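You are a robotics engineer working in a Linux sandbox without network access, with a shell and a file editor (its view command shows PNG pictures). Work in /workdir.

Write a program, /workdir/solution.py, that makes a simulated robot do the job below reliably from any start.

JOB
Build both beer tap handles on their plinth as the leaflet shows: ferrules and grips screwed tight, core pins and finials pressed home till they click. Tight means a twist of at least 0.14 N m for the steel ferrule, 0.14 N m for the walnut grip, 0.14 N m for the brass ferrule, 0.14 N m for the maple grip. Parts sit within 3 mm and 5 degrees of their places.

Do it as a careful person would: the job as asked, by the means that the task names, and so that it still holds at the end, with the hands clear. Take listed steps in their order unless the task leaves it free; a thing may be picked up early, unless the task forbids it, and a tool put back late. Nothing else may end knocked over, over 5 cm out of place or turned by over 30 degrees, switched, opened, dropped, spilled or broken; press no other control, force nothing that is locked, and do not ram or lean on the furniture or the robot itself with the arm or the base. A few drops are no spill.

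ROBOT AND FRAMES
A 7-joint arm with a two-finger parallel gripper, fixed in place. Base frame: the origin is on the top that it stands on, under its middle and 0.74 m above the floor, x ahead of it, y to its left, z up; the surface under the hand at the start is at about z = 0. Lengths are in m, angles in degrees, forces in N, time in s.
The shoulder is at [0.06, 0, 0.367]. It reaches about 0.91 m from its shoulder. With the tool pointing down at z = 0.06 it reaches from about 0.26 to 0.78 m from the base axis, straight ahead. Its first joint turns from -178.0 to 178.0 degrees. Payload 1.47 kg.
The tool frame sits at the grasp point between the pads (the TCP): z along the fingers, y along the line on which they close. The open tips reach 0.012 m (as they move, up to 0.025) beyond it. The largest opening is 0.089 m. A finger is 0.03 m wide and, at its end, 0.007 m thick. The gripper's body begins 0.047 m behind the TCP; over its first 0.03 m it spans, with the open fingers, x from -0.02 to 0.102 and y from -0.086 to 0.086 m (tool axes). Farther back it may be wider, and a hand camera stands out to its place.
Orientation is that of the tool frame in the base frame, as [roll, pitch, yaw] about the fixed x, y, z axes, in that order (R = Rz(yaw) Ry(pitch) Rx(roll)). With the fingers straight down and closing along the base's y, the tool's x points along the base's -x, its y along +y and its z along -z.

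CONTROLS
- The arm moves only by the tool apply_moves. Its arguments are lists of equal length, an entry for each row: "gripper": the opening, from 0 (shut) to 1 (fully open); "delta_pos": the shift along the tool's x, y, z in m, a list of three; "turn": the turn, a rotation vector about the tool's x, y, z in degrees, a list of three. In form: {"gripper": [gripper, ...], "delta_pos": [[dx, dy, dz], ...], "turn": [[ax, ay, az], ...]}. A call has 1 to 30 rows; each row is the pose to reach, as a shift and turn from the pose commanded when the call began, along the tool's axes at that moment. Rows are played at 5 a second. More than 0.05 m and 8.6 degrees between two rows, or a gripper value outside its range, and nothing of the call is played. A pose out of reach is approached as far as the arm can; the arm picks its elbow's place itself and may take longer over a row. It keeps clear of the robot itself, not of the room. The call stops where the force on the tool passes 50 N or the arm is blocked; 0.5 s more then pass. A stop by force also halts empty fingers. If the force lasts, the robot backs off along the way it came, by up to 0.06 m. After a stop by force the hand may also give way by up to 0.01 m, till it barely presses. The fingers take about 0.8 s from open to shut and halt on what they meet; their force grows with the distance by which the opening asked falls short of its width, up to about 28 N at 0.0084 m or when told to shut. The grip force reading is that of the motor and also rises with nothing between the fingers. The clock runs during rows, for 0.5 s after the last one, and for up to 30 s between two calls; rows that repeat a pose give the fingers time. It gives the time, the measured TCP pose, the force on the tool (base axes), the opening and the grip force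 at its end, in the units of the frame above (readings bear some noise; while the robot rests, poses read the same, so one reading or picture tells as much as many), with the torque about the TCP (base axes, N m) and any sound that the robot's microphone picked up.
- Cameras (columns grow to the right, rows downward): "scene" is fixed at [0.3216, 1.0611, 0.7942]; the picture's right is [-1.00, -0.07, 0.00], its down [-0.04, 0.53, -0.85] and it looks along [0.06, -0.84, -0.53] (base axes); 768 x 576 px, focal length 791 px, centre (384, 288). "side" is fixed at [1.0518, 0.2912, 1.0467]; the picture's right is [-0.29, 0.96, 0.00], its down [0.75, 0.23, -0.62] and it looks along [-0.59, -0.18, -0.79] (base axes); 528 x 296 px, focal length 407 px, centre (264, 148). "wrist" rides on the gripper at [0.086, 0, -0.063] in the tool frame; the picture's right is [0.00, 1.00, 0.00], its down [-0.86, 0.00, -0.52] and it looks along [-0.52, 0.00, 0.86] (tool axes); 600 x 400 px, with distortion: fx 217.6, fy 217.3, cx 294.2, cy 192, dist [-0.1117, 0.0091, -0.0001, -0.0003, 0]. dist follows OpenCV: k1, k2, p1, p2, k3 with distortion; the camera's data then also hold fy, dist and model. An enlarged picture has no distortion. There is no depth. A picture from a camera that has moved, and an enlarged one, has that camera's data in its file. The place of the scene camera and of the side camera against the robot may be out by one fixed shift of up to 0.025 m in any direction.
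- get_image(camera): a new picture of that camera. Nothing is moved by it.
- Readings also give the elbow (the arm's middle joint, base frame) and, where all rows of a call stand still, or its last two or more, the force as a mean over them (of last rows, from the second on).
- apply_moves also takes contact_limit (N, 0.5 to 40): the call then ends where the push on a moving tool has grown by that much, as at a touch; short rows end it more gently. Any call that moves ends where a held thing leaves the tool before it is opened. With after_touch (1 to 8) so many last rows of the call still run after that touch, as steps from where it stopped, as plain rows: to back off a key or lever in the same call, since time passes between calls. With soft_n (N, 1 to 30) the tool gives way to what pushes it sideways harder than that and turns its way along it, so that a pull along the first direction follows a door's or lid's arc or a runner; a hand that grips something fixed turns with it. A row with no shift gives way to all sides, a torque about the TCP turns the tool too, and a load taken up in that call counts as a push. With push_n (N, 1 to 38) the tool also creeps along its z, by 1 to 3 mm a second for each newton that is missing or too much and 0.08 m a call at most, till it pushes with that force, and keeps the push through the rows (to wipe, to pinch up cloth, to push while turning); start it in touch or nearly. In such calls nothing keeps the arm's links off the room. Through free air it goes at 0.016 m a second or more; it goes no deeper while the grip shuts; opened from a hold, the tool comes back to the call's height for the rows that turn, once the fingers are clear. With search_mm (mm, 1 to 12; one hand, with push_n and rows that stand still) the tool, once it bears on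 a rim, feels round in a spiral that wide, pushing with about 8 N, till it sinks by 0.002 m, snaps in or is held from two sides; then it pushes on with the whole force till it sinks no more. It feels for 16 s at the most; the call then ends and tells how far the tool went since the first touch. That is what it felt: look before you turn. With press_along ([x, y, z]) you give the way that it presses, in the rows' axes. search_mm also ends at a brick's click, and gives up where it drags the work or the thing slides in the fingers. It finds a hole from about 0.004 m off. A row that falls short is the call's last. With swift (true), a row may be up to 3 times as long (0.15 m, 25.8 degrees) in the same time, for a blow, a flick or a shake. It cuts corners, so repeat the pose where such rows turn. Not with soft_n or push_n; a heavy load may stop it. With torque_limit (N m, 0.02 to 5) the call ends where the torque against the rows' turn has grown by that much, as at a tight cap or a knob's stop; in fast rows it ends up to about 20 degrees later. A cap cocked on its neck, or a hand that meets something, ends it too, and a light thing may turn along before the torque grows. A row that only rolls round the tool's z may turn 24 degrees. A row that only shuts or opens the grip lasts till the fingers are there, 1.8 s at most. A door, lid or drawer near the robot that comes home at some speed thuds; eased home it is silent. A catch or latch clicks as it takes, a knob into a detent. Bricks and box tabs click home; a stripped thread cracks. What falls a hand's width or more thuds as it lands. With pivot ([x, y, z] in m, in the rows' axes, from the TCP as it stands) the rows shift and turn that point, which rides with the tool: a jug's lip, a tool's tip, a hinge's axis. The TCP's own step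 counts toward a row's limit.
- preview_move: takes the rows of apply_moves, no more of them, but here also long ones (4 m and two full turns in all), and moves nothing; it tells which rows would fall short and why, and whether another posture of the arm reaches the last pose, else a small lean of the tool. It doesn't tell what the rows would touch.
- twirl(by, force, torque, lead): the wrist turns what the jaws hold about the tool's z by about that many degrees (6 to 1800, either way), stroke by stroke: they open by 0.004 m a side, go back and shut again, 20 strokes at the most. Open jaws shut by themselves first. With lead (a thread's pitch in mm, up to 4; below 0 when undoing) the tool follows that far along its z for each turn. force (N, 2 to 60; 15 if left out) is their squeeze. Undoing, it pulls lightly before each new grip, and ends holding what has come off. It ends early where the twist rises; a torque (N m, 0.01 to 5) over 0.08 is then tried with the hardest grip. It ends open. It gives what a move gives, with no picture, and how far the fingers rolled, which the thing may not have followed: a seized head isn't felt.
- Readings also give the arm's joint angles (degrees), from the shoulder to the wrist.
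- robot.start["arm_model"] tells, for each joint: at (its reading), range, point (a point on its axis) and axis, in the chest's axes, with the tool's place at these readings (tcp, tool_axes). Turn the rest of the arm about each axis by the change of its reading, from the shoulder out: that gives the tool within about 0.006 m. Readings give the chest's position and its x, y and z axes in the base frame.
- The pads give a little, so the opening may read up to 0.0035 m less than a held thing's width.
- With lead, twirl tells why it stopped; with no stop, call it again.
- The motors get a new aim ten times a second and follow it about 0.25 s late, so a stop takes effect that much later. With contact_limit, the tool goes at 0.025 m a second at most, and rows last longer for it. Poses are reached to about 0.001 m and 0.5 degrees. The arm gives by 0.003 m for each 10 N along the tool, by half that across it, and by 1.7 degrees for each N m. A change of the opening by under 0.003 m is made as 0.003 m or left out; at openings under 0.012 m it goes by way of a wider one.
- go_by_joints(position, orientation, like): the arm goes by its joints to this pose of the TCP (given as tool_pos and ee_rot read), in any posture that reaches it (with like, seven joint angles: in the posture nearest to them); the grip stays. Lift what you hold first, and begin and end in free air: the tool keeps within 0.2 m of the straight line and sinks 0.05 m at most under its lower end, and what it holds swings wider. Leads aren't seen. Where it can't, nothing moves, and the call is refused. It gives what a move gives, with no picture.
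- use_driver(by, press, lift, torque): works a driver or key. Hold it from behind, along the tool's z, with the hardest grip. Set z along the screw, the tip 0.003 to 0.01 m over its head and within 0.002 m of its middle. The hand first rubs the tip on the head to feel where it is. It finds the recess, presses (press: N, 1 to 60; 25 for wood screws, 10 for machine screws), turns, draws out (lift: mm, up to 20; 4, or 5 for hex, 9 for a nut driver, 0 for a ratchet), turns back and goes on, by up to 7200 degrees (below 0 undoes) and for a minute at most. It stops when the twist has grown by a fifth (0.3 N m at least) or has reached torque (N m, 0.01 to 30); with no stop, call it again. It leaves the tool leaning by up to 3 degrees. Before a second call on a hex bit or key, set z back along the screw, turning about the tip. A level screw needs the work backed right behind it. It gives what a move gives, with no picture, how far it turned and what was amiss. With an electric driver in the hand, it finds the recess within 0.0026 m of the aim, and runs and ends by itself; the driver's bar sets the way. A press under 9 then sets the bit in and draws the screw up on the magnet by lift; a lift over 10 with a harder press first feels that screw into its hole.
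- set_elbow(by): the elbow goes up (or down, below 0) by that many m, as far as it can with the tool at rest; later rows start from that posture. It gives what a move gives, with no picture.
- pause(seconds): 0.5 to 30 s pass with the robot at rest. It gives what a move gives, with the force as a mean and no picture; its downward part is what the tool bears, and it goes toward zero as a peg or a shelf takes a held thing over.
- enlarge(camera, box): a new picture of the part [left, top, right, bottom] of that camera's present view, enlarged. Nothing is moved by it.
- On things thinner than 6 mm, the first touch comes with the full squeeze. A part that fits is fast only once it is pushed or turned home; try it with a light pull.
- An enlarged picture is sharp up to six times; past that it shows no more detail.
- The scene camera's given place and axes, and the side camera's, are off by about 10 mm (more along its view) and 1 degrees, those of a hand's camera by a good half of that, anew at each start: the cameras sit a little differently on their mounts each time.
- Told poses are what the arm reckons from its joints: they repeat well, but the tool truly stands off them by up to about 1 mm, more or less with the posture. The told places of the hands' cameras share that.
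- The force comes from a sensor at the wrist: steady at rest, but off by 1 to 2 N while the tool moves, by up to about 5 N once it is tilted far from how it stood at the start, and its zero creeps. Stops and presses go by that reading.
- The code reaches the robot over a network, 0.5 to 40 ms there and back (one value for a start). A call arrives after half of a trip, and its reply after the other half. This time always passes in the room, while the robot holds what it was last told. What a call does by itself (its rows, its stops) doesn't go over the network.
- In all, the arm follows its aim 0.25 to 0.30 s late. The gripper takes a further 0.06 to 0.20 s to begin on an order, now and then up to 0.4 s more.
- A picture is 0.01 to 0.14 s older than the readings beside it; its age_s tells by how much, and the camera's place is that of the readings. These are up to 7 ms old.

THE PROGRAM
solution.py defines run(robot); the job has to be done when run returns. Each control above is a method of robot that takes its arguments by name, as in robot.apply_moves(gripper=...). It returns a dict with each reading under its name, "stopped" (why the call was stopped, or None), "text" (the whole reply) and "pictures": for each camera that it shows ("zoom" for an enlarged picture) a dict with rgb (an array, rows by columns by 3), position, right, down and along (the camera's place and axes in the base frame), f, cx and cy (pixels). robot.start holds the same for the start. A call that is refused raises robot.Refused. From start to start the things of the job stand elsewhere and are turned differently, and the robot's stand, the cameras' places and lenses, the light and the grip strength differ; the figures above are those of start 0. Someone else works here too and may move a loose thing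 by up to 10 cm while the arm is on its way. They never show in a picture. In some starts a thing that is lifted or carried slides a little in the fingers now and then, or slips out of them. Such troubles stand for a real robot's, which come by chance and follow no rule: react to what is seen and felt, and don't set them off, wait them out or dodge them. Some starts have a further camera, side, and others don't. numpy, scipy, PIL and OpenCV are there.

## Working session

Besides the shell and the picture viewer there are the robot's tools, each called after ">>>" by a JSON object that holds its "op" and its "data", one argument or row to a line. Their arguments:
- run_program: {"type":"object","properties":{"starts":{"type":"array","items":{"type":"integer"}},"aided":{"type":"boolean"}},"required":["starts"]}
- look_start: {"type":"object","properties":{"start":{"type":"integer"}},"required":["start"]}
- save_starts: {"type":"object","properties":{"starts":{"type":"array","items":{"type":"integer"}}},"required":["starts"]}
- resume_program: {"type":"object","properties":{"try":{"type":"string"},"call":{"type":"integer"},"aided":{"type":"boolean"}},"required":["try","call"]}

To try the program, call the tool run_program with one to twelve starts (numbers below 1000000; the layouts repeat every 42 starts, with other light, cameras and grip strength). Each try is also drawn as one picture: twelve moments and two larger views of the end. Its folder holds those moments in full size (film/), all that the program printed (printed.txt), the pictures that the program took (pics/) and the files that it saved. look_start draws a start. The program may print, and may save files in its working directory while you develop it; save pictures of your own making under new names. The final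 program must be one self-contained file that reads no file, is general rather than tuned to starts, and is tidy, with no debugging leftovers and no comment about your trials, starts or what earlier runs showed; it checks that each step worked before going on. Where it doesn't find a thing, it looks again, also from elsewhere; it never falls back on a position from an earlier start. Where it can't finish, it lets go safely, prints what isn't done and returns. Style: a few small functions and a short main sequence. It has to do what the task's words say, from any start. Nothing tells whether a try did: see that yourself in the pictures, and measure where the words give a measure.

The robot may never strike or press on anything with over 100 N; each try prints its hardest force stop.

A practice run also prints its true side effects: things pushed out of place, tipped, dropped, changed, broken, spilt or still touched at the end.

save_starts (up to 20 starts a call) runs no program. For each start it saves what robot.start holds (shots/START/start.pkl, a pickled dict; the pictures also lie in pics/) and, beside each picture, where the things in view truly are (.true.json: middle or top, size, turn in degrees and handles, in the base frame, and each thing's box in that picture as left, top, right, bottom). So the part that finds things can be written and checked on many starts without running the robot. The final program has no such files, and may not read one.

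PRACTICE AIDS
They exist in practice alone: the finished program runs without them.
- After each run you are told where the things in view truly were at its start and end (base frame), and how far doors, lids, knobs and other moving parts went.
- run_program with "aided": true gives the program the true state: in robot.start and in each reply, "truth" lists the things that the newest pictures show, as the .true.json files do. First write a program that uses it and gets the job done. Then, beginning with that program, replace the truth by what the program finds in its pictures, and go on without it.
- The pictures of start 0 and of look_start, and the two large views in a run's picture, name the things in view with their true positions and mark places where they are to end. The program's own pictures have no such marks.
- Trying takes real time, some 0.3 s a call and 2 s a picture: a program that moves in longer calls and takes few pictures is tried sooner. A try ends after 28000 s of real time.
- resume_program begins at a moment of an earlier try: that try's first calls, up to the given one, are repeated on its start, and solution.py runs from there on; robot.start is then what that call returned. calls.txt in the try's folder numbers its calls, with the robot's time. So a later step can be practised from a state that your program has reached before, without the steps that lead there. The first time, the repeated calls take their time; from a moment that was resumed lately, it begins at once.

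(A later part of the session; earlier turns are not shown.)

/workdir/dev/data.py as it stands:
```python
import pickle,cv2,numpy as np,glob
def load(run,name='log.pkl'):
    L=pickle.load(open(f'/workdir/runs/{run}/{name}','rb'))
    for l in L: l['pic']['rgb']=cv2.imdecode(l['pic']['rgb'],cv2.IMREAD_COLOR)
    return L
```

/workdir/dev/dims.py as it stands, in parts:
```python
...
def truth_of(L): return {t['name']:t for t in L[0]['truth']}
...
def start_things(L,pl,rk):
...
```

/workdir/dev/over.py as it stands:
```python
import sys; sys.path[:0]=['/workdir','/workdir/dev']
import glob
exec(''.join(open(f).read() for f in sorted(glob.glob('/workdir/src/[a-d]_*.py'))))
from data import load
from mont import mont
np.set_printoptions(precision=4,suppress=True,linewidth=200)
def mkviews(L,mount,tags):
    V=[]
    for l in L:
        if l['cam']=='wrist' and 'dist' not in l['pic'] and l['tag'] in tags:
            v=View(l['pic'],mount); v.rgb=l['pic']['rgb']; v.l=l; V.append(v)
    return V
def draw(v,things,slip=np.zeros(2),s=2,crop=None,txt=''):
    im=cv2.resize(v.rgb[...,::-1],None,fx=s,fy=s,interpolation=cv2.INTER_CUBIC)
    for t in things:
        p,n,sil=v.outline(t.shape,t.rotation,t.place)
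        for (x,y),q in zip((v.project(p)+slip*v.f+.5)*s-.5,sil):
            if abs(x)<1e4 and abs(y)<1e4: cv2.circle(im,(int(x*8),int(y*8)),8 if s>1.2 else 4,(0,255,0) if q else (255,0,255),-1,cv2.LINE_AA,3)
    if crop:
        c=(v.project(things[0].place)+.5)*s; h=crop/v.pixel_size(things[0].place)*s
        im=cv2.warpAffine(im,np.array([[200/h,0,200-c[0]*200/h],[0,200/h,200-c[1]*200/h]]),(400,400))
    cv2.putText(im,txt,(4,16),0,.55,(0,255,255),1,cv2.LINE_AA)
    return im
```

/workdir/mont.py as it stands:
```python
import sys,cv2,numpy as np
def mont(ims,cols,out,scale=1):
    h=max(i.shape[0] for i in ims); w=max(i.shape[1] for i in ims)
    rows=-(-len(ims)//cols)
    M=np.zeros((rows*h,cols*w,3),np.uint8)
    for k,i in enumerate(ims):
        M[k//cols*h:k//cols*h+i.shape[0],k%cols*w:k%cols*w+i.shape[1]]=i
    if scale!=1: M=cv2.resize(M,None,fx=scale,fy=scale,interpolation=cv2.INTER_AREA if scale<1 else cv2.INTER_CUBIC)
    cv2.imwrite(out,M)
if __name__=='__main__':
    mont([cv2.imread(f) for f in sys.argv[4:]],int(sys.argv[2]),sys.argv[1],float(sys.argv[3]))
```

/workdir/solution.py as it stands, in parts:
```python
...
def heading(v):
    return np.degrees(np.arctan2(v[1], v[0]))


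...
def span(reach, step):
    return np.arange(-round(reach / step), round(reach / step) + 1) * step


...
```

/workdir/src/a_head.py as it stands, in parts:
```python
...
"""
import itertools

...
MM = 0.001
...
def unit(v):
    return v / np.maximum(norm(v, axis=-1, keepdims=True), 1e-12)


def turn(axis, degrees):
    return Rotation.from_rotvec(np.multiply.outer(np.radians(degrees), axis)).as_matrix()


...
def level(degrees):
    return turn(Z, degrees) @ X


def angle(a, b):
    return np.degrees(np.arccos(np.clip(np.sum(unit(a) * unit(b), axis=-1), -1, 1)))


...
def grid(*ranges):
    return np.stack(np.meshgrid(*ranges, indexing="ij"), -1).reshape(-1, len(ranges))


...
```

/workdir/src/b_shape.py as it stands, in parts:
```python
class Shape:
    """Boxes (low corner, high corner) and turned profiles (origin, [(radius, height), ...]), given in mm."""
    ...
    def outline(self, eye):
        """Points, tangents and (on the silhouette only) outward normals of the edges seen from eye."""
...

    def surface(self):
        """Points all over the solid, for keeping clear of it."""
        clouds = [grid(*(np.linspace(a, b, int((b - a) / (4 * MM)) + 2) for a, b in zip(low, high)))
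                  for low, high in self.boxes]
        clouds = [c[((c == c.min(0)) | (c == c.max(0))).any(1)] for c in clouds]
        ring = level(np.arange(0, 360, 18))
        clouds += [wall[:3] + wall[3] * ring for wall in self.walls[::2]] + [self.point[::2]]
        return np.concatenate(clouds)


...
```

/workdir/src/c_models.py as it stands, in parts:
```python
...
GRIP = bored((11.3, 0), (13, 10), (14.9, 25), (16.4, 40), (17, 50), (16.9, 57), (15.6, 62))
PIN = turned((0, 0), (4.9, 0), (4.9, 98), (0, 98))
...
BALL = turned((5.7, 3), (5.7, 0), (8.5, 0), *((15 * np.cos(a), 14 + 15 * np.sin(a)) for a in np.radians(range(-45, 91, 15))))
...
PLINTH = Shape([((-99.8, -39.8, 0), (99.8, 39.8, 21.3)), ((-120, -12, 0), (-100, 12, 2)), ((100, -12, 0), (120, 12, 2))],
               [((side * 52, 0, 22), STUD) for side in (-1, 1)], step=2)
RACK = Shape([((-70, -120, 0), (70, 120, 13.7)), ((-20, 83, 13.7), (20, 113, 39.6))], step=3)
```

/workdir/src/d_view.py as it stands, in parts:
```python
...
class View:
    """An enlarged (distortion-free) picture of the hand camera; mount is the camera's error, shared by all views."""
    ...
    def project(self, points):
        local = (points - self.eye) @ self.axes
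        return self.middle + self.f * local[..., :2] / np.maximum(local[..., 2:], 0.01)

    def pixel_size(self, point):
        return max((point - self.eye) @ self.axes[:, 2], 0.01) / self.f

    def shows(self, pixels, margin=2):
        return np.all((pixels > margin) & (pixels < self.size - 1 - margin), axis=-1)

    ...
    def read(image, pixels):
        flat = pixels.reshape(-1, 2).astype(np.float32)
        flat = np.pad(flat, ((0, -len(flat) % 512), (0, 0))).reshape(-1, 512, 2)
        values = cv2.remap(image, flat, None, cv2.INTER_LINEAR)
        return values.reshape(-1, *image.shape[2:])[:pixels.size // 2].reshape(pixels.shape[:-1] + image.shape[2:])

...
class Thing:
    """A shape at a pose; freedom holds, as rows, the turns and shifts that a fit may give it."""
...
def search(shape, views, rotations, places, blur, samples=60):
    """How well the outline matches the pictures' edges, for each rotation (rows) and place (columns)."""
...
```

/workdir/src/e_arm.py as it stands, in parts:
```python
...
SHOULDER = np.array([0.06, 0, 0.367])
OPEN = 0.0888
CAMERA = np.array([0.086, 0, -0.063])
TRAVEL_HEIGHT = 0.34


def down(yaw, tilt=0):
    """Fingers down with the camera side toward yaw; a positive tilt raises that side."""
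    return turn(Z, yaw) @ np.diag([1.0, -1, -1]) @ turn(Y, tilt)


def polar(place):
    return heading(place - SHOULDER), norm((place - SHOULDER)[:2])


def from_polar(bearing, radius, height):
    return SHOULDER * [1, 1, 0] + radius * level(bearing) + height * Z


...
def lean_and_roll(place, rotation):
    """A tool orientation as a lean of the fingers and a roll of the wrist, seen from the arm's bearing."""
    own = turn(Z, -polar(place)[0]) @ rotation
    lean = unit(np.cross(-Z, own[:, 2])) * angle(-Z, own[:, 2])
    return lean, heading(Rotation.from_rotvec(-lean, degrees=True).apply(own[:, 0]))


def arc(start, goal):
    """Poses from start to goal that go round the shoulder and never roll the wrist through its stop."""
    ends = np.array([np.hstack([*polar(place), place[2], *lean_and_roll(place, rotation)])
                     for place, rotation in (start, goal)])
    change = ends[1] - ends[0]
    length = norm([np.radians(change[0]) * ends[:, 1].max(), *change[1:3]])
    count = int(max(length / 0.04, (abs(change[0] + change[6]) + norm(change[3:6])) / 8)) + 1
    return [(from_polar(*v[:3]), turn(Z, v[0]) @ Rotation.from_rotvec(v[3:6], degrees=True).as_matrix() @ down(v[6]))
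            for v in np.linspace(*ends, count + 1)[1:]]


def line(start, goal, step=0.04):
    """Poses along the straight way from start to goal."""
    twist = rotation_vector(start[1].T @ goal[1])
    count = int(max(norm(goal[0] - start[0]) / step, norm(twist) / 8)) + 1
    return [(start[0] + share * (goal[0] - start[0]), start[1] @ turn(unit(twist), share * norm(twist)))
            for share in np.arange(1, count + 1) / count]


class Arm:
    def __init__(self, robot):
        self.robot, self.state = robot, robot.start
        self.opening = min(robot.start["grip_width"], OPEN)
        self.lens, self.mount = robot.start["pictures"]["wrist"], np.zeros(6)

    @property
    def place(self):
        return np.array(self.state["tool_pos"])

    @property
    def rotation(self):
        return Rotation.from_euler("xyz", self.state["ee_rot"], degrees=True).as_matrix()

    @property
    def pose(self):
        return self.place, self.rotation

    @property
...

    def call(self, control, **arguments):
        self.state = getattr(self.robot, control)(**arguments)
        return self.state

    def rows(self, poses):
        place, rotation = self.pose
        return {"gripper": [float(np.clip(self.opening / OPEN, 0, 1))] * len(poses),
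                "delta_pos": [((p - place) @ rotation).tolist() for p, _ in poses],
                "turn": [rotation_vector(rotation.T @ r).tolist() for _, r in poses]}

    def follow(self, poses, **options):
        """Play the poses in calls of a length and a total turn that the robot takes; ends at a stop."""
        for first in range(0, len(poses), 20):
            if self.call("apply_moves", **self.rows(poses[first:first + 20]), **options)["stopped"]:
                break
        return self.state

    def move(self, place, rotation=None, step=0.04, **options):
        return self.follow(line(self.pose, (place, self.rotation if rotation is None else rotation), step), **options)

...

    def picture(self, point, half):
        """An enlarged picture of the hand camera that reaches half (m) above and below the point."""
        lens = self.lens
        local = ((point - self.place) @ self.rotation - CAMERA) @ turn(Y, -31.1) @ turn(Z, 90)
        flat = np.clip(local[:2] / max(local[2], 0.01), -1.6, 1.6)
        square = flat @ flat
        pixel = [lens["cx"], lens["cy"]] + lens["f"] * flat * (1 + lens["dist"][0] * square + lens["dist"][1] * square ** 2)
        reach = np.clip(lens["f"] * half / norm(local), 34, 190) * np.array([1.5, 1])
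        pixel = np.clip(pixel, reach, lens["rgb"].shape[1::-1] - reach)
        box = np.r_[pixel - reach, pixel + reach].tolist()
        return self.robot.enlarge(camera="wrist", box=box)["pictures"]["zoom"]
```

View /workdir/v/a.png

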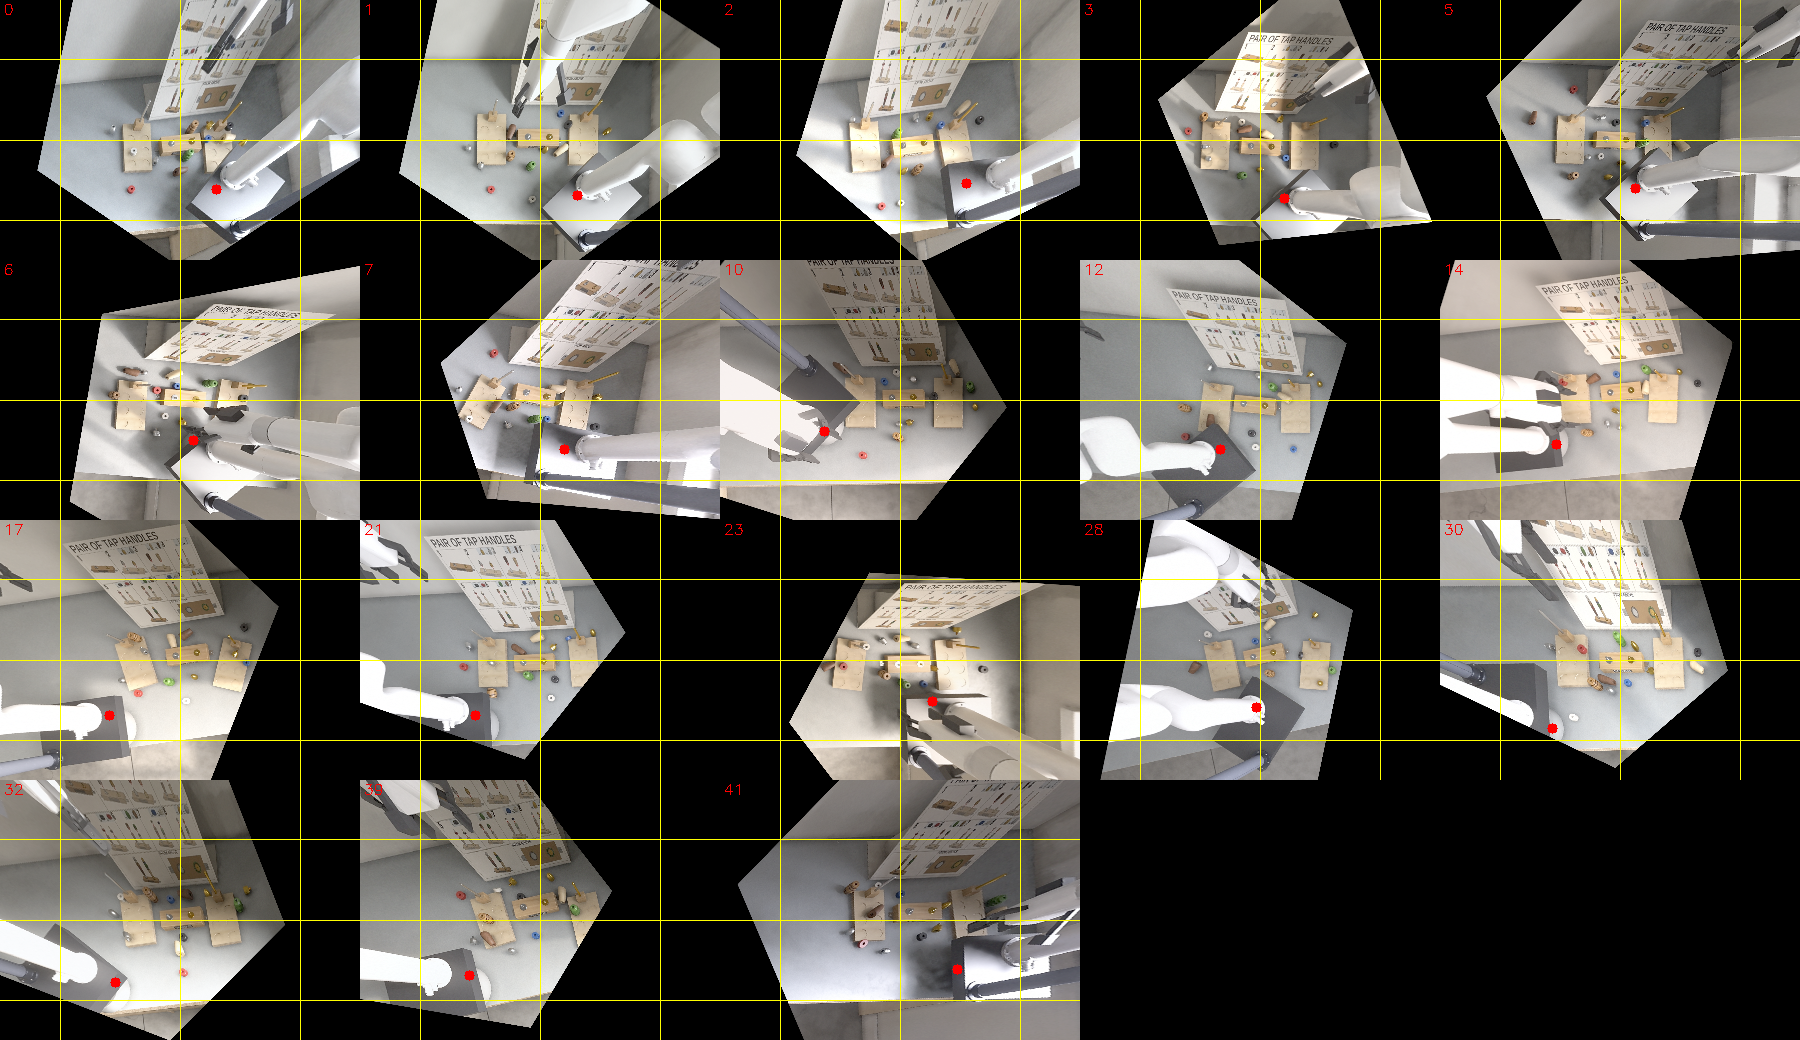

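```bash
cd /workdir; cat > dev/f5.py <<'E'
from dims import *
import pickle
M=pickle.load(open('dev/mounts.pkl','rb'))
def mk(W,H,T): return Shape([((-W/2,0,0),(W/2,T,H))],step=6)
ims=[]
for run in('007_start9','007_start30','006_start0'):
    L=load(run); T=truth_of(L); V=mkviews(L,M[run],['over','survey']); t=T['tap handle leaflet']
    o,ua,_=start_things(L,None,RACK); yaw=t['yaw']+180*round((ua-t['yaw'])/180); R=turn(Z,yaw)
    th=Thing('l',mk(420,297,3),np.array(t['centre'])*[1,1,0]-.097*R[:,1]+.002*Z,R@turn(X,-28))
    sl=fit([th],V,[15,15,10,10,6,6,4,4,3,3,2,2]); 
    print(run,(th.place-np.array(t['centre'])*[1,1,0])@R*1000,angle(th.axis,Z),th.score,th.at(np.array([0,0,.297])))
    k=np.argsort([-v.shows(v.project(th.shape.point@th.rotation.T+th.place)).sum() for v in V])[:2]
    ims+=[draw(V[i],[th],sl[i],1) for i in k]
mont(ims,3,'v/a.png')
E
python3 dev/f5.py
```

```text
007_start9 [  0.9054 -96.8645   3.3191] 29.200657589544658 0.7759709169602039 [ 0.6127 -0.2643  0.2626]
007_start30 [  0.4073 -97.4687   5.3502] 29.829408471545037 0.8853490134343005 [0.455  0.6243 0.263 ]Traceback (most recent call last):
  File "/workdir/dev/f5.py", line 7, in <module>
    L=load(run); T=truth_of(L); V=mkviews(L,M[run],['over','survey']); t=T['tap handle leaflet']
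                                                                         ~^^^^^^^^^^^^^^^^^^^^^^
KeyError: 'tap handle leaflet'
```

View /workdir/v/a.png

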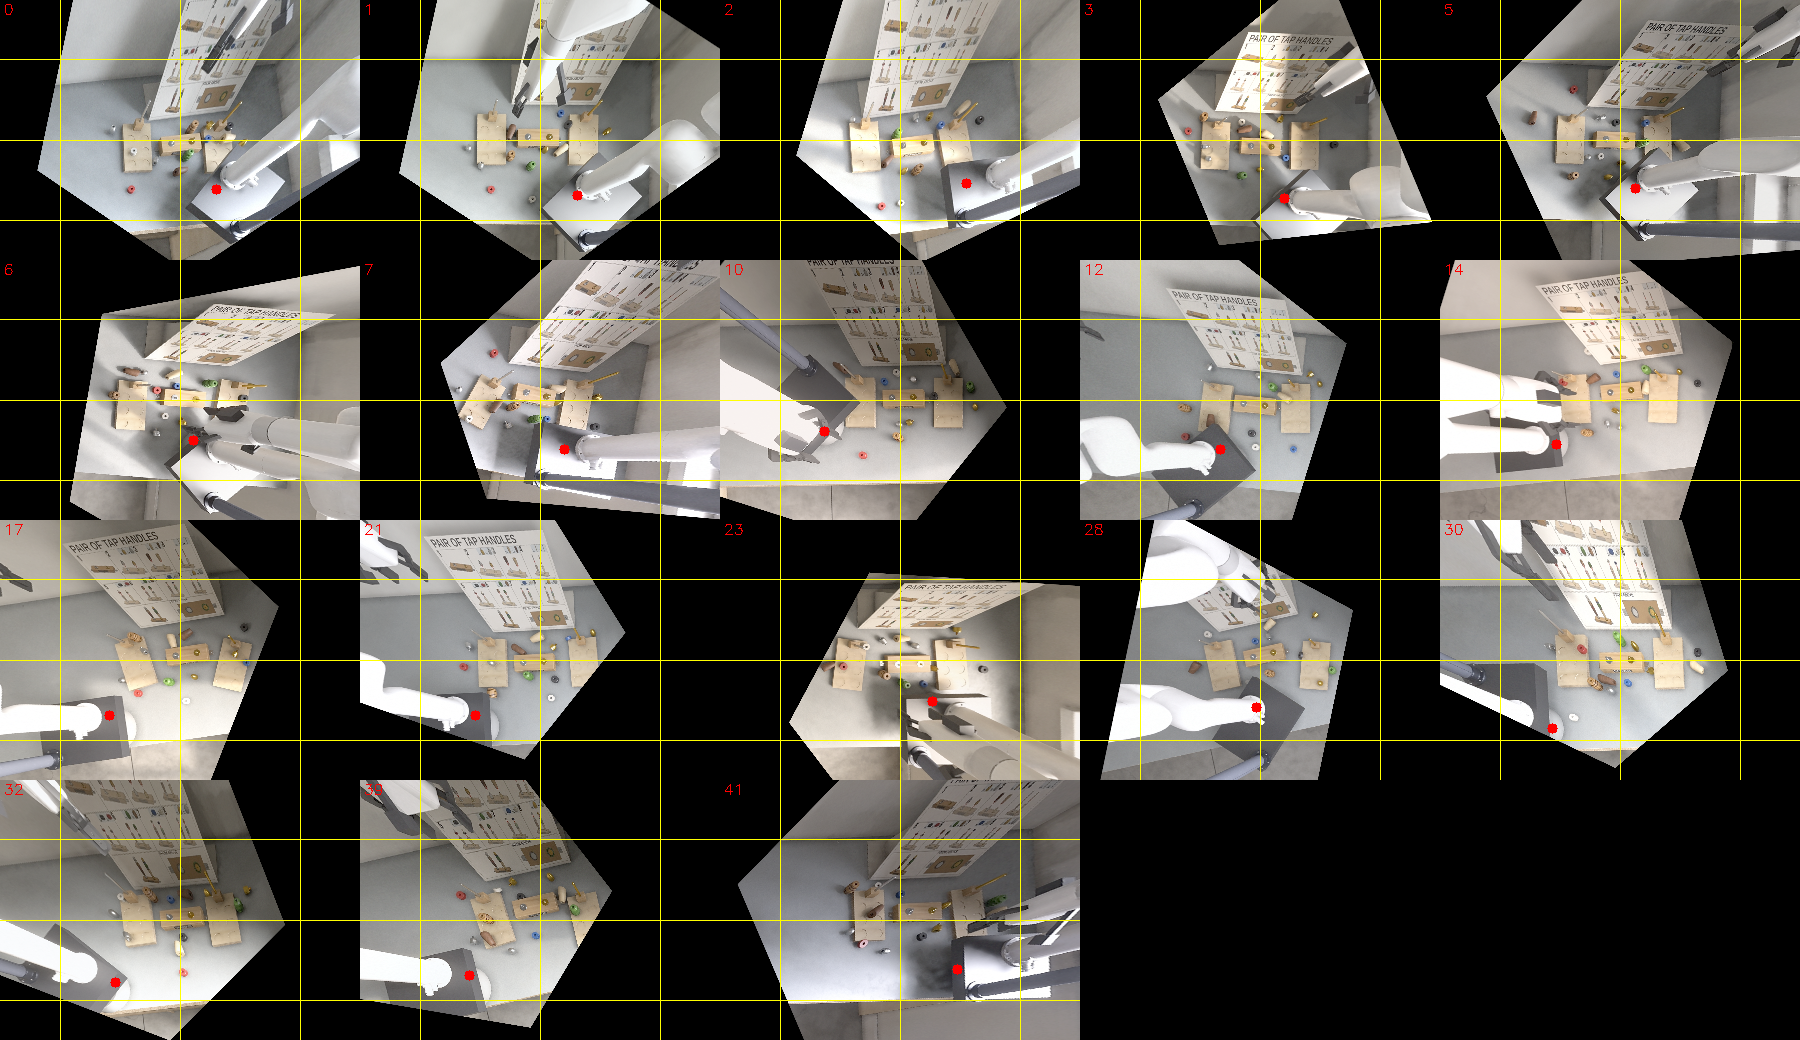

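```bash
cd /workdir; cat >> src/c_models.py <<'E'
LEAFLET = Shape([((-210, 0, 0), (210, 3, 297))], step=6)
LEAFLET_FOOT = Shape([((-210, 0, 0), (210, 193, 5))], step=6)
STAND = Shape([((-180, -128, 75), (140, 205, 100))], [((0, 0, 0), [(0, 0), (120, 0), (120, 75), (0, 75)])], step=6)
E
python3 - <<'E'
s=open('/workdir/src/b_shape.py').read()
s=s.replace('''    def surface(self):
        """Points all over the solid, for keeping clear of it."""
        clouds = [grid(*(np.linspace(a, b, int((b - a) / (4 * MM)) + 2) for a, b in zip(low, high)))
                  for low, high in self.boxes]
        clouds = [c[((c == c.min(0)) | (c == c.max(0))).any(1)] for c in clouds]
        ring = level(np.arange(0, 360, 18))
        clouds += [wall[:3] + wall[3] * ring for wall in self.walls[::2]] + [self.point[::2]]
        return np.concatenate(clouds)
''','''    @functools.cached_property
    def surface(self):
        """Points all over the solid, for keeping clear of it."""
        clouds = [grid(*(np.linspace(a, b, int((b - a) / (2 * self.step)) + 2) for a, b in zip(low, high)))
                  for low, high in self.boxes]
        clouds = [c[(c == c.max(0)).any(1) | (c == c.min(0))[:, :2].any(1)] for c in clouds]
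        clouds += [wall[:3] + wall[3] * level(np.linspace(0, 360, int(3 * wall[3] / self.step) + 2))
                   for wall in self.walls[::2]]
        return np.concatenate(clouds + [self.point[::2]])
''')
open('/workdir/src/b_shape.py','w').write(s)
s=open('/workdir/src/a_head.py').read()
s=s.replace('import itertools','import functools\nimport itertools')
open('/workdir/src/a_head.py','w').write(s)
s=open('/workdir/src/e_arm.py').read()
s=s.replace('''def arc(start, goal):
    """Poses from start to goal that go round the shoulder and never roll the wrist through its stop."""
    ends = np.array([np.hstack([*polar(place), place[2], *lean_and_roll(place, rotation)])
                     for place, rotation in (start, goal)])
''','''def arc(start, goal, wrist=0):
    """Poses from start to goal that go round the shoulder and never roll the last joint (now at wrist) past its stop."""
    ends = np.array([np.hstack([*polar(place), place[2], *lean_and_roll(place, rotation)])
                     for place, rotation in (start, goal)])
    ends[0, 6] -= 360 * round((ends[0, 6] + wrist) / 360)
''')
s=s.replace("TRAVEL_HEIGHT = 0.34\n","")
open('/workdir/src/e_arm.py','w').write(s)
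E
cat > src/f_room.py <<'E'


# ---------------------------------------------------------------- keeping clear

def tip_reach(width):
    """How far the fingertips stand beyond the TCP at this opening."""
    return np.sqrt(0.055 ** 2 - (0.0355 - (OPEN - width) / 2) ** 2) - 0.030


def hand_boxes(opening, width):
    """One half (y > 0) of the hand, over its stroke from opening to width and drawn out backward along its way in.

    Each row holds a low corner, a high corner and the room that this piece needs besides.
    """
    inner, outer, tips = width / 2, opening / 2, tip_reach(width)
    return np.array([(-0.015, inner, -0.3, 0.015, outer + 0.007, tips, 0),
                     (-0.015, inner, -0.3, 0.015, outer + 0.014, tips - 0.011, 0),
                     (-0.016, inner, -0.3, 0.016, outer + 0.028, tips - 0.036, 0.002),
                     (-0.020, 0, -0.3, 0.020, max(outer + 0.042, 0.055), -0.035, 0.002),
                     (0, 0, -0.3, 0.104, 0.027, -0.047, 0.004),
                     (-0.040, 0, -0.3, 0.040, 0.055, -0.075, 0.003),
                     (-0.062, 0, -0.3, 0.050, 0.025, -0.088, 0.003),
                     (-0.050, 0, -0.3, 0.050, 0.050, -0.130, 0.006)])


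def box_corners(boxes):
    return np.concatenate([grid(box[[0, 3]], [-box[4], box[4]], box[[2, 5]]) for box in boxes])


def wrist_of(place, rotation):
    """The middle of the wrist; its joint lies 0.076 m off the tool's axis, to any side."""
    return place - 0.246 * rotation[:, 2]


def stretch(place, rotation):
    """How far the wrist joint is from the shoulder."""
    local = (wrist_of(place, rotation) - SHOULDER) @ rotation
    return np.hypot(norm(local[:2]) - 0.076, local[2])


def within_reach(place, rotation):
    return 0.15 < stretch(place, rotation) < 0.635 and polar(wrist_of(place, rotation))[1] > 0.19


def segment_distance(points, start, end):
    share = np.clip((points - start) @ (end - start) / max(norm(end - start) ** 2, 1e-9), 0, 1)
    return norm(points - start - share[:, None] * (end - start), axis=1)


class Room:
    """What the hand has to keep clear of: the things, the bench and the walls behind and beside the plinth."""

    def __init__(self, things):
        self.plinth = next((thing for thing in things if thing.shape is PLINTH), None)
        self.points = np.concatenate([thing.at(thing.shape.surface) for thing in things])
        self.tall = self.points[self.points[:, 2] > 0.045][::3]

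    def wall_gap(self, points):
        if self.plinth is None:
            return 1.0
        return np.min([0.53, 0.33] - ((points - self.plinth.place) @ self.plinth.rotation)[:, :2])

    def arm_gap(self, place, rotation):
        wrist = wrist_of(place, rotation)
        out, length = unit(wrist - SHOULDER), np.clip(stretch(place, rotation), 0.1, 0.64)
        rise = np.degrees(np.arccos(np.clip((length ** 2 - 0.0344) / (0.596 * length), -1, 1)))
        elbow = SHOULDER + 0.298 * turn(unit(np.cross(out, Z)), rise) @ out
        tall = np.vstack([self.tall, wrist * [1, 1, 0]])
        along = (tall - wrist) @ rotation[:, 2]
        across = norm(tall - wrist - along[:, None] * rotation[:, 2], axis=1)
        return min(np.hypot(np.maximum(across - 0.076, 0), along).min() - 0.055,
                   segment_distance(tall, wrist, elbow).min() - 0.07)

    def gap(self, place, rotation, boxes, enough=0.03):
        """The least distance between the arm at this pose and anything in the room, up to enough."""
        corners = place + box_corners(boxes) @ rotation.T
        near = np.all((self.points > corners.min(0) - enough) & (self.points < corners.max(0) + enough), axis=1)
        local = (self.points[near] - place) @ rotation
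        local[:, 1] = abs(local[:, 1])
        outside = np.maximum(np.maximum(boxes[:, None, :3] - local, local - boxes[:, None, 3:6]), 0)
        gaps = np.sqrt(np.einsum("bnk,bnk->bn", outside, outside).min(axis=1, initial=1))
        gaps = np.minimum(gaps, corners[:, 2].reshape(len(boxes), -1).min(axis=1) + 0.002) - boxes[:, 6]
        return min(gaps.min(), self.wall_gap(corners), self.arm_gap(place, rotation), enough)

    def hides(self, point, eye, radius):
        above = self.tall[self.tall[:, 2] > point[2] + 0.04]
        return bool((segment_distance(above, point, eye) < radius).any())
E
cat > dev/lib.py <<'E'
import sys,glob,os; sys.path[:0]=['/workdir','/workdir/dev']
exec(compile(''.join(open(f).read() for f in sorted(glob.glob('/workdir/src/[a-z]_*.py'))),'/workdir/v/all.py','exec'))
open('/workdir/v/all.py','w').write(''.join(open(f).read() for f in sorted(glob.glob('/workdir/src/[a-z]_*.py'))))
from data import load
from mont import mont
import pickle,time
np.set_printoptions(precision=4,suppress=True,linewidth=200)
def mkviews(L,mount,tags):
    V=[]
    for l in L:
        if l['tag'] in tags and 'dist' not in l['pic']:
            v=View(l['pic'],mount); v.rgb=l['pic']['rgb']; v.l=l; V.append(v)
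    return V
def draw(v,things,slip=np.zeros(2),s=2,crop=None,txt=''):
    im=cv2.resize(v.rgb[...,::-1],None,fx=s,fy=s,interpolation=cv2.INTER_CUBIC)
    for t in things:
        p,n,sil=v.outline(t.shape,t.rotation,t.place)
        for (x,y),q in zip((v.project(p)+slip*v.f+.5)*s-.5,sil):
            if abs(x)<1e4 and abs(y)<1e4: cv2.circle(im,(int(x*8),int(y*8)),8 if s>1.2 else 4,(0,255,0) if q else (255,0,255),-1,cv2.LINE_AA,3)
    if crop:
        c=(v.project(things[0].place)+.5)*s; h=crop/v.pixel_size(things[0].place)*s
        im=cv2.warpAffine(im,np.array([[200/h,0,200-c[0]*200/h],[0,200/h,200-c[1]*200/h]]),(400,400))
    cv2.putText(im,txt,(4,16),0,.55,(0,255,255),1,cv2.LINE_AA)
    return im
E
python3 - <<'E'
import sys; sys.path.insert(0,'dev')
from lib import *
print([len(s.surface) for s in (PLINTH,RACK,LEAFLET,LEAFLET_FOOT,STAND,GRIP,BALL,PIN)], tip_reach(0),tip_reach(.03),tip_reach(OPEN))
E
```

```text
[2677, 1954, 2162, 978, 1863, 901, 589, 383] 0.024275132427291228 0.024660680566564487 0.01200892762258994
```

```bash
cd /workdir; python3 - <<'E'
s=open('/workdir/src/e_arm.py').read()
i=s.index('    def picture(')
s=s[:i]+'''    def picture(self, point, half):
        """An enlarged picture of the hand camera that reaches half (m) above and below the point."""
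        lens, local = self.lens, camera_frame(point, *self.pose)
        flat = np.clip(local[:2] / max(local[2], 0.01), -1.6, 1.6)
        pixel = [lens["cx"], lens["cy"]] + lens["f"] * flat * np.polyval([*lens["dist"][1::-1], 1], flat @ flat)
        reach = np.clip(lens["f"] * half / norm(local), 34, 190) * np.array([1.5, 1])
        pixel = np.clip(pixel, reach, lens["rgb"].shape[1::-1] - reach)
        box = np.r_[pixel - reach, pixel + reach].tolist()
        return View(self.robot.enlarge(camera="wrist", box=box)["pictures"]["zoom"], self.mount)
'''
s=s.replace('''class Arm:''','''def camera_frame(point, place, rotation):
    return ((point - place) @ rotation - CAMERA) @ turn(Y, -31.1) @ turn(Z, 90)


class Trouble(Exception):
    """A step did not go as it should."""


class Arm:''')
s=s.replace('''    def call(self''','''    @property
    def joints(self):
        return self.state["joint angles"]

    def call(self''')
s=s.replace('''    def move(self''','''    def can_follow(self, poses):
        """Whether the robot foresees no row falling short; a preview takes few rows, but long ones."""
        stride = len(poses) // 30 + 1
        return not self.robot.preview_move(**self.rows(poses[::-stride][::-1])).get("would fall short")

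    def move(self''')
open('/workdir/src/e_arm.py','w').write(s)
E
cat > src/g_travel.py <<'E'


# ---------------------------------------------------------------- getting about

class Job:
    """The arm, and where everything was last seen."""

    def __init__(self, robot):
        self.arm = Arm(robot)
        self.things = {"stand": Thing("stand", STAND, np.zeros(3), np.eye(3))}
        self.held = None

    def room(self, *without):
        return Room([thing for name, thing in self.things.items() if name not in without])

    def boxes(self):
        """The hand as it is now, with a box round what it holds."""
        if self.held is None:
            return hand_boxes(self.arm.opening, self.arm.opening)
        load = self.held.at(self.held.shape.surface)
        box = [load[:, 0].min(), 0, load[:, 2].min(), *abs(load[:, :2]).max(0), load[:, 2].max(), 0]
        return np.vstack([hand_boxes(self.arm.width, self.arm.width), box])


def raised(pose, height):
    """The pose lifted to at least this height, and drawn to where the arm reaches it with ease."""
    (bearing, radius), height = polar(pose[0]), max(height, pose[0][2])
    radii = sorted(np.r_[radius, np.arange(0.2, 0.8, 0.02)], key=lambda other: abs(other - radius))
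    places = (from_polar(bearing, other, height) for other in radii if other >= 0.2)
    return next((place for place in places if within_reach(place, pose[1])), pose[0]), pose[1]


def way_to(job, goal):
    """Poses up, across and down to the goal, no higher than the things in between call for."""
    room, boxes, start, best = job.room(), job.boxes(), job.arm.pose, (-np.inf, None)
    for height in np.arange(0.13, 0.46, 0.04):
        first, last = raised(start, height), raised(goal, height)
        across = [raised(pose, 0) for pose in arc(first, last, job.arm.joints[6])]
        up, downward = line(start, first), line(last, goal)
        gap = min(min(room.gap(*pose, boxes) for pose in across),
                  min(room.gap(*pose, boxes) for pose in up + downward) + 0.027)
        if gap > best[0]:
            corners = up + [first] + across + [last] + downward
            best = gap, [pose for pair in zip([start] + corners, corners) for pose in line(*pair, step=0.049)]
        if gap > 0.029:
            break
    return best[1]


def unwind(job):
    """Bring the joints back to their plain posture, high over the bench."""
    arm = job.arm
    middle = polar(job.things["plinth"].place)[0] if "plinth" in job.things else polar(arm.place)[0]
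    for bearing in (middle, middle + 25, middle - 25):
        place, rotation = from_polar(bearing, 0.45, 0.42), down(bearing)
        arm.follow(way_to(job, (place, rotation)))
        try:
            return arm.call("go_by_joints", position=place.tolist(), orientation=[180, 0, float(bearing)],
                            like=[float(bearing), 0, 0, 105, 0, 75, 0])
        except arm.robot.Refused:
            continue


def travel(job, goal, onward=()):
    """Go to a pose in free air, in a posture from which the poses onward can be reached too."""
    arm = job.arm
    way = way_to(job, goal)
    if not arm.can_follow(way + list(onward)):
        unwind(job)
        way = way_to(job, goal)
        if not arm.can_follow(way + list(onward)):
            raise Trouble("a pose is out of reach")
    if arm.follow(way)["stopped"]:
        raise Trouble("stopped on the way: " + arm.state["stopped"])
    arm.move(*goal)
    if norm(arm.place - goal[0]) > 4 * MM:
        raise Trouble("the arm fell short")


def view_poses(point, height, lean):
    """Tool poses, all round a point, from which the hand camera sees it clear of the fingers."""
    for direction in range(0, 360, 20):
        bearing, radius = polar(point + (height - point[2]) * np.tan(np.radians(lean)) * level(direction))
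        eye = from_polar(bearing, np.clip(radius, 0.32, 0.76), height)
        wanted = np.degrees(np.arctan2((point - eye) @ level(bearing), height - point[2])) + 15
        for tilt in np.arange(np.clip(wanted, -5, 35), -6, -5):
            place, rotation = eye - down(bearing, tilt) @ CAMERA, down(bearing, tilt)
            if polar(wrist_of(place, rotation))[1] > 0.235:
                across, downward, depth = camera_frame(point, place, rotation)
                if -0.7 < downward / depth < 0.08 and abs(across / depth) < 1 and within_reach(place, rotation):
                    yield place, rotation
                break


def look(job, point, half, count=2, height=0.38, lean=25):
    """Pictures of a point from several sides, as far apart as can be."""
    room, views, sights = job.room(), [], []
    poses = [pose for pose in view_poses(point, height, lean) if room.gap(*pose, job.boxes()) > 0.029]
    eyes = [place + rotation @ CAMERA for place, rotation in poses]
    hidden = [room.hides(point, eye, min(half / 2, 0.03)) for eye in eyes]
    left = list(range(len(poses)))
    while left and len(views) < count:
        best = max(left, key=lambda i: min([angle(eyes[i] - point, sight) for sight in sights] + [2 * lean])
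                   - 25 * norm(poses[i][0] - job.arm.place) - 40 * hidden[i])
        left.remove(best)
        try:
            travel(job, poses[best])
        except Trouble:
            continue
        views.append(job.arm.picture(point, half))
        sights.append(eyes[best] - point)
    if not views:
        raise Trouble("no place to look from")
    return views
E
cat > src/h_find.py <<'E'


# ---------------------------------------------------------------- finding the plinth, racks and leaflet

def best_poses(shape, views, rotations, places, blur, count=1, apart=0.05):
    """The best matches of a search that lie apart from each other, as (rotation, place)."""
    scores = search(shape, views, rotations, places, blur)
    best, found = scores.max(0), []
    for _ in range(count):
        j = best.argmax()
        found.append((rotations[scores[:, j].argmax()], places[j]))
        best[norm(places - places[j], axis=1) < apart] = -1
    return found


def fixture(name, shape, views, rotations, places, count=1):
    """The best fit of a thing that stands flat on the bench."""
    things = [Thing(name, shape, place, rotation, ON_BENCH)
              for rotation, place in best_poses(shape, views, rotations, places, 6 * MM, count)]
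    for thing in things:
        fit([thing], views, [10, 10, 7, 7, 5, 5, 3, 3])
    return max(things, key=lambda thing: thing.score)


def find_plinth(job):
    """Find the plinth from high up, then measure it, and the hand camera's mount with it, from close by."""
    arm, scene = job.arm, job.arm.robot.start["pictures"]["scene"]
    aim = polar(scene["position"] - np.array(scene["along"]) * scene["position"][2] / scene["along"][2])[0]
    arm.opening = OPEN
    arm.move(*raised(arm.pose, 0.4))
    for bearing in aim + np.array([0, 35, -35, 70, -70]):
        travel(job, (from_polar(bearing, 0.30, 0.50), down(bearing, 14)))
        middle = from_polar(bearing, 0.34, 0)
        overview = [arm.picture(middle + side * level(bearing + 90), 0.3) for side in (-0.15, 0.15)]
        places = middle + grid(span(0.24, 0.007), span(0.33, 0.007), [0]) @ turn(Z, bearing).T
        plinth = fixture("plinth", PLINTH, overview, turn(Z, np.arange(0, 180, 5)), places, 5)
        views = look(job, plinth.place, 0.12, 3, 0.42)
        fit([plinth], views, [8, 8, 5, 5, 3, 3, 2, 2, 1.5, 1.5], calibrate=True)
        if plinth.score > 0.45:
            if (plinth.place - SHOULDER) @ plinth.rotation[:, 1] < 0:
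                plinth.rotation = plinth.rotation @ turn(Z, 180)
            job.things["plinth"] = plinth
            return overview, views
        arm.mount[:] = 0
    raise Trouble("the plinth was not found")


def find_fixtures(job, views):
    plinth = job.things["plinth"]
    places = grid(span(0.11, 0.008), span(0.11, 0.008), [0])
    turns = turn(Z, span(40, 4)) @ plinth.rotation
    for name, side in (("steel rack", -1), ("brass rack", 1)):
        job.things[name] = fixture(name, RACK, views, turns, plinth.at(places + [side * 0.24, 0, 0]), 3)
    leaflet = fixture("leaflet", LEAFLET, views, turns @ turn(X, -30), plinth.at(places + [0, 0.18, 0.005]), 3)
    job.things["leaflet"] = leaflet
    job.things["leaflet foot"] = Thing("leaflet foot", LEAFLET_FOOT, leaflet.place * [1, 1, 0], leaflet.rotation @ turn(X, 30))


def calibrate(job, views):
    """Close pictures of the plinth with the wrist rolled far to each side fix the camera's mount."""
    plinth = job.things["plinth"]
    bearing, radius = polar(plinth.place)
    for roll in (-110, 0, 110):
        poses = [(from_polar(bearing, max(radius, 0.24), height), down(bearing + roll)) for height in (0.17, 0.22, 0.3, 0.36)]
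        travel(job, next((pose for pose in poses if job.room().gap(*pose, job.boxes()) > 0.029), poses[-1]))
        views = views + [job.arm.picture(plinth.place + 0.02 * Z, 0.11)]
    fit([plinth], views, [4, 4, 3, 3, 2, 2] + [1.5] * 6 + [1] * 4, calibrate=True)


def survey_views(job):
    """Pictures of the whole work area, each piece of it from three sides."""
    views = []
    for u, v in ((-0.28, -0.17), (-0.28, 0.1), (0, 0.07), (0.28, 0.1), (0.28, -0.17), (0, -0.17)):
        bearing, radius = polar(job.things["plinth"].at(np.array([u, v, 0])))
        views += look(job, from_polar(bearing, max(radius, 0.17), 0.015), 0.2, 3, 0.45, 20)
    return views
E
cat > dev/trace.py <<'E'


# ---- dev only: log calls and pictures
import pickle, time, os
_LOG=open('log.txt','w'); _PICS=[]; _TAG=['']; _TRUTH={}; _N=[0]; _T0=time.process_time()
def say(*a): print(*a,file=_LOG,flush=True)
class Spy:
    def __init__(s,r): s.r=r; s.start=r.start; s.Refused=r.Refused; s.note(r.start)
    def note(s,r):
        for t in r.get('truth') or []: _TRUTH[t['name']]=t
    def __getattr__(s,c):
        def f(**k):
            _N[0]+=1
            try: r=getattr(s.r,c)(**k)
            except s.Refused as e: say(_N[0],c,'REFUSED',e); raise
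            s.note(r)
            extra=[l for l in r['text'].split('\n') if l.split(':')[0] not in("joints allow a turn about the tool's z of",'stops so far','clock','tool_pos','ee_rot','force','ft_torque','grip_width','grasp_force','joint angles','elbow','chest position','chest axes') and not l.startswith('truth')]
            extra=' ; '.join(extra).replace('the force on the tool changed by as much as was asked','contact').split('; the commanded')[0][:300]
            if c=='enlarge':
                pic=r['pictures']['zoom']; rec=dict(tag=_TAG[0],n=_N[0],pic=dict(pic,rgb=cv2.imencode('.png',pic['rgb'])[1]),state={a:b for a,b in s.last.items() if a in('tool_pos','ee_rot','grip_width')},truth=r.get('truth'))
                with open('pics.pkl','ab') as fh: pickle.dump(rec,fh)
                say(_N[0],'enlarge',_TAG[0])
            elif c=='preview_move':
                if r.get('would fall short') or _N[0]<8: say(_N[0],c,{a:b for a,b in r.items() if a not in('text','truth')})
            else:
                s.last=r
                say(_N[0],c.replace('apply_moves','mv%d'%len(k.get('gripper',[]))),{a:b for a,b in k.items() if a not in('gripper','delta_pos','turn')} or '','t',r['clock'],r['tool_pos'],r['ee_rot'],'F',r['force'],'Tz',r['ft_torque'][2],'q',np.round(r['joint angles']).astype(int).tolist(),'w',r['grip_width'],'|',extra)
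            return r
        return f
E
cat > dev/p4.py <<'E'
def run(robot):
    robot=Spy(robot); job=Job(robot); T=dict(_TRUTH)
    _TAG[0]='plinth'; over,views=find_plinth(job); find_fixtures(job,over+views)
    _TAG[0]='calib'; calibrate(job,views)
    _TAG[0]='survey'; V=survey_views(job); find_fixtures(job,V); del V
    for n,t in job.things.items(): say('FIX',n,t.place.round(4),round(heading(t.rotation[:,0]),1),round(t.score,2))
    say('MOUNT',job.arm.mount.round(4))
    rng=np.random.default_rng(1)
    for n,t in sorted(_TRUTH.items(),key=lambda k:polar(np.array(k[1]['centre']))[0]):
        if 'rack' in n or 'leaf' in n: continue
        _TAG[0]=n; look(job,np.array(t['centre'])+rng.normal(0,.002,3),.06 if 'pin' not in n else .08)
    pickle.dump(dict(mount=job.arm.mount,truth=_TRUTH,things={n:(t.place,t.rotation) for n,t in job.things.items()}),open('state.pkl','wb'))
    say('CPU',time.process_time()-_T0)
E
cat >> dev/data.py <<'E'
def pics(run):
    L=[]
    with open(f'/workdir/runs/{run}/pics.pkl','rb') as f:
        while True:
            try: l=pickle.load(f)
            except EOFError: break
            l['pic']['rgb']=cv2.imdecode(l['pic']['rgb'],cv2.IMREAD_COLOR); L.append(l)
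    return L
E
sed -i 's/from data import load/from data import load,pics/' dev/lib.py
cat src/*.py dev/trace.py dev/p4.py > solution.py
```

```text
(no output)
```

>>> {"op": "run_program", "data": {
  "starts": [5,12],
  "aided": true
}}

```text
start 5: the program ran to its end; ended at 221 s after 220 calls; force stops 0; side effects: none; picture: runs/013_start5/film.png
truly, at the start (base frame, m): red collar middle [0.605, -0.119, 0.006], turned 151.0 degrees; white collar middle [0.26, 0.012, 0.006], turned 45.0 degrees; wooden barrel middle [0.289, 0.197, 0.021], turned 112.0 degrees; black collar middle [0.332, -0.165, 0.006], turned -43.0 degrees; blue collar middle [0.231, -0.26, 0.02], turned 155.0 degrees; wooden hop cone middle [0.169, -0.178, 0.022], turned 1.0 degrees; steel ferrule middle [0.407, -0.115, 0.013], turned 63.0 degrees; walnut grip middle [0.641, 0.14, 0.016], turned 31.0 degrees; steel core pin middle [0.499, 0.003, 0.063], turned 45.0 degrees; steel finial middle [0.305, 0.072, 0.015], turned -110.0 degrees; brass ferrule middle [0.16, -0.043, 0.013], turned -134.0 degrees; maple grip middle [0.02, -0.326, 0.016], turned -87.0 degrees; brass core pin middle [0.199, -0.324, 0.063], turned 49.0 degrees; brass finial middle [0.158, 0.059, 0.016], turned 152.0 degrees; tap handle leaflet middle [0.413, -0.329, 0.133], turned -136.0 degrees; hop handle rack middle [0.125, -0.26, 0.02], turned -131.0 degrees
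truly, at the end (base frame, m): red collar middle [0.605, -0.119, 0.006], turned 151.0 degrees; white collar middle [0.26, 0.012, 0.006], turned 45.0 degrees; wooden barrel middle [0.289, 0.197, 0.021], turned 112.0 degrees; black collar middle [0.332, -0.165, 0.006], turned -43.0 degrees; blue collar middle [0.231, -0.26, 0.02], turned 155.0 degrees; wooden hop cone middle [0.169, -0.178, 0.022], turned 1.0 degrees; steel ferrule middle [0.407, -0.115, 0.013], turned 63.0 degrees; walnut grip middle [0.641, 0.14, 0.016], turned 31.0 degrees; steel core pin middle [0.499, 0.003, 0.063], turned 45.0 degrees; steel finial middle [0.305, 0.072, 0.015], turned -110.0 degrees; brass ferrule middle [0.16, -0.043, 0.013], turned -134.0 degrees; maple grip middle [0.02, -0.326, 0.016], turned -87.0 degrees; brass core pin middle [0.199, -0.324, 0.063], turned 49.0 degrees; brass finial middle [0.158, 0.059, 0.016], turned 152.0 degrees; barrel handle rack middle [0.429, 0.073, 0.02], turned -135.0 degrees; tap handle leaflet middle [0.413, -0.329, 0.133], turned -136.0 degrees

start 12: the program crashed; ended at 8 s after 5 calls; force stops 0; side effects: none; picture: runs/013_start12/film.png
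truly, at the start (base frame, m): red collar middle [0.232, 0.063, 0.006], turned -102.0 degrees; white collar middle [-0.028, -0.172, 0.006], turned -129.0 degrees; wooden barrel middle [0.332, -0.031, 0.021], turned -60.0 degrees; black collar middle [0.039, -0.199, 0.006], turned -103.0 degrees; blue collar middle [-0.154, -0.308, 0.006], turned 141.0 degrees; wooden hop cone middle [0.143, -0.425, 0.021], turned 48.0 degrees; steel ferrule middle [0.422, -0.25, 0.013], turned -72.0 degrees; walnut grip middle [0.199, -0.093, 0.03], turned -37.0 degrees; steel core pin middle [0.313, -0.211, 0.063], turned 44.0 degrees; steel finial middle [0.232, -0.403, 0.015], turned -46.0 degrees; brass ferrule middle [0.08, -0.603, 0.013], turned 80.0 degrees; maple grip middle [0.065, -0.438, 0.028], turned -72.0 degrees; brass core pin middle [0.071, -0.508, 0.063], turned 50.0 degrees; brass finial middle [0.015, -0.613, 0.016], turned 137.0 degrees; barrel handle rack middle [0.245, -0.141, 0.02], turned -136.0 degrees
truly, at the end (base frame, m): red collar middle [0.232, 0.063, 0.006], turned -102.0 degrees; white collar middle [-0.028, -0.172, 0.006], turned -129.0 degrees; wooden barrel middle [0.332, -0.031, 0.021], turned -60.0 degrees; black collar middle [0.039, -0.199, 0.006], turned -103.0 degrees; blue collar middle [-0.154, -0.308, 0.006], turned 141.0 degrees; wooden hop cone middle [0.143, -0.425, 0.021], turned 48.0 degrees; steel ferrule middle [0.422, -0.25, 0.013], turned -72.0 degrees; walnut grip middle [0.199, -0.093, 0.03], turned -37.0 degrees; steel core pin middle [0.313, -0.211, 0.063], turned 44.0 degrees; steel finial middle [0.232, -0.403, 0.015], turned -46.0 degrees; brass ferrule middle [0.08, -0.603, 0.013], turned 80.0 degrees; maple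 grip middle [0.065, -0.438, 0.028], turned -72.0 degrees; brass core pin middle [0.071, -0.508, 0.063], turned 50.0 degrees; brass finial middle [0.015, -0.613, 0.016], turned 137.0 degrees
Traceback (most recent call last):
  File "solution.py", line 761, in run
    _TAG[0]='plinth'; over,views=find_plinth(job); find_fixtures(job,over+views)
                                 ~~~~~~~~~~~^^^^^
  File "solution.py", line 685, in find_plinth
    travel(job, (from_polar(bearing, 0.30, 0.50), down(bearing, 14)))
    ~~~~~~^^^^^^^^^^^^^^^^^^^^^^^^^^^^^^^^^^^^^^^^^^^^^^^^^^^^^^^^^^^
  File "solution.py", line 616, in travel
    raise Trouble("the arm fell short")
<run_path>.Trouble: the arm fell short
```

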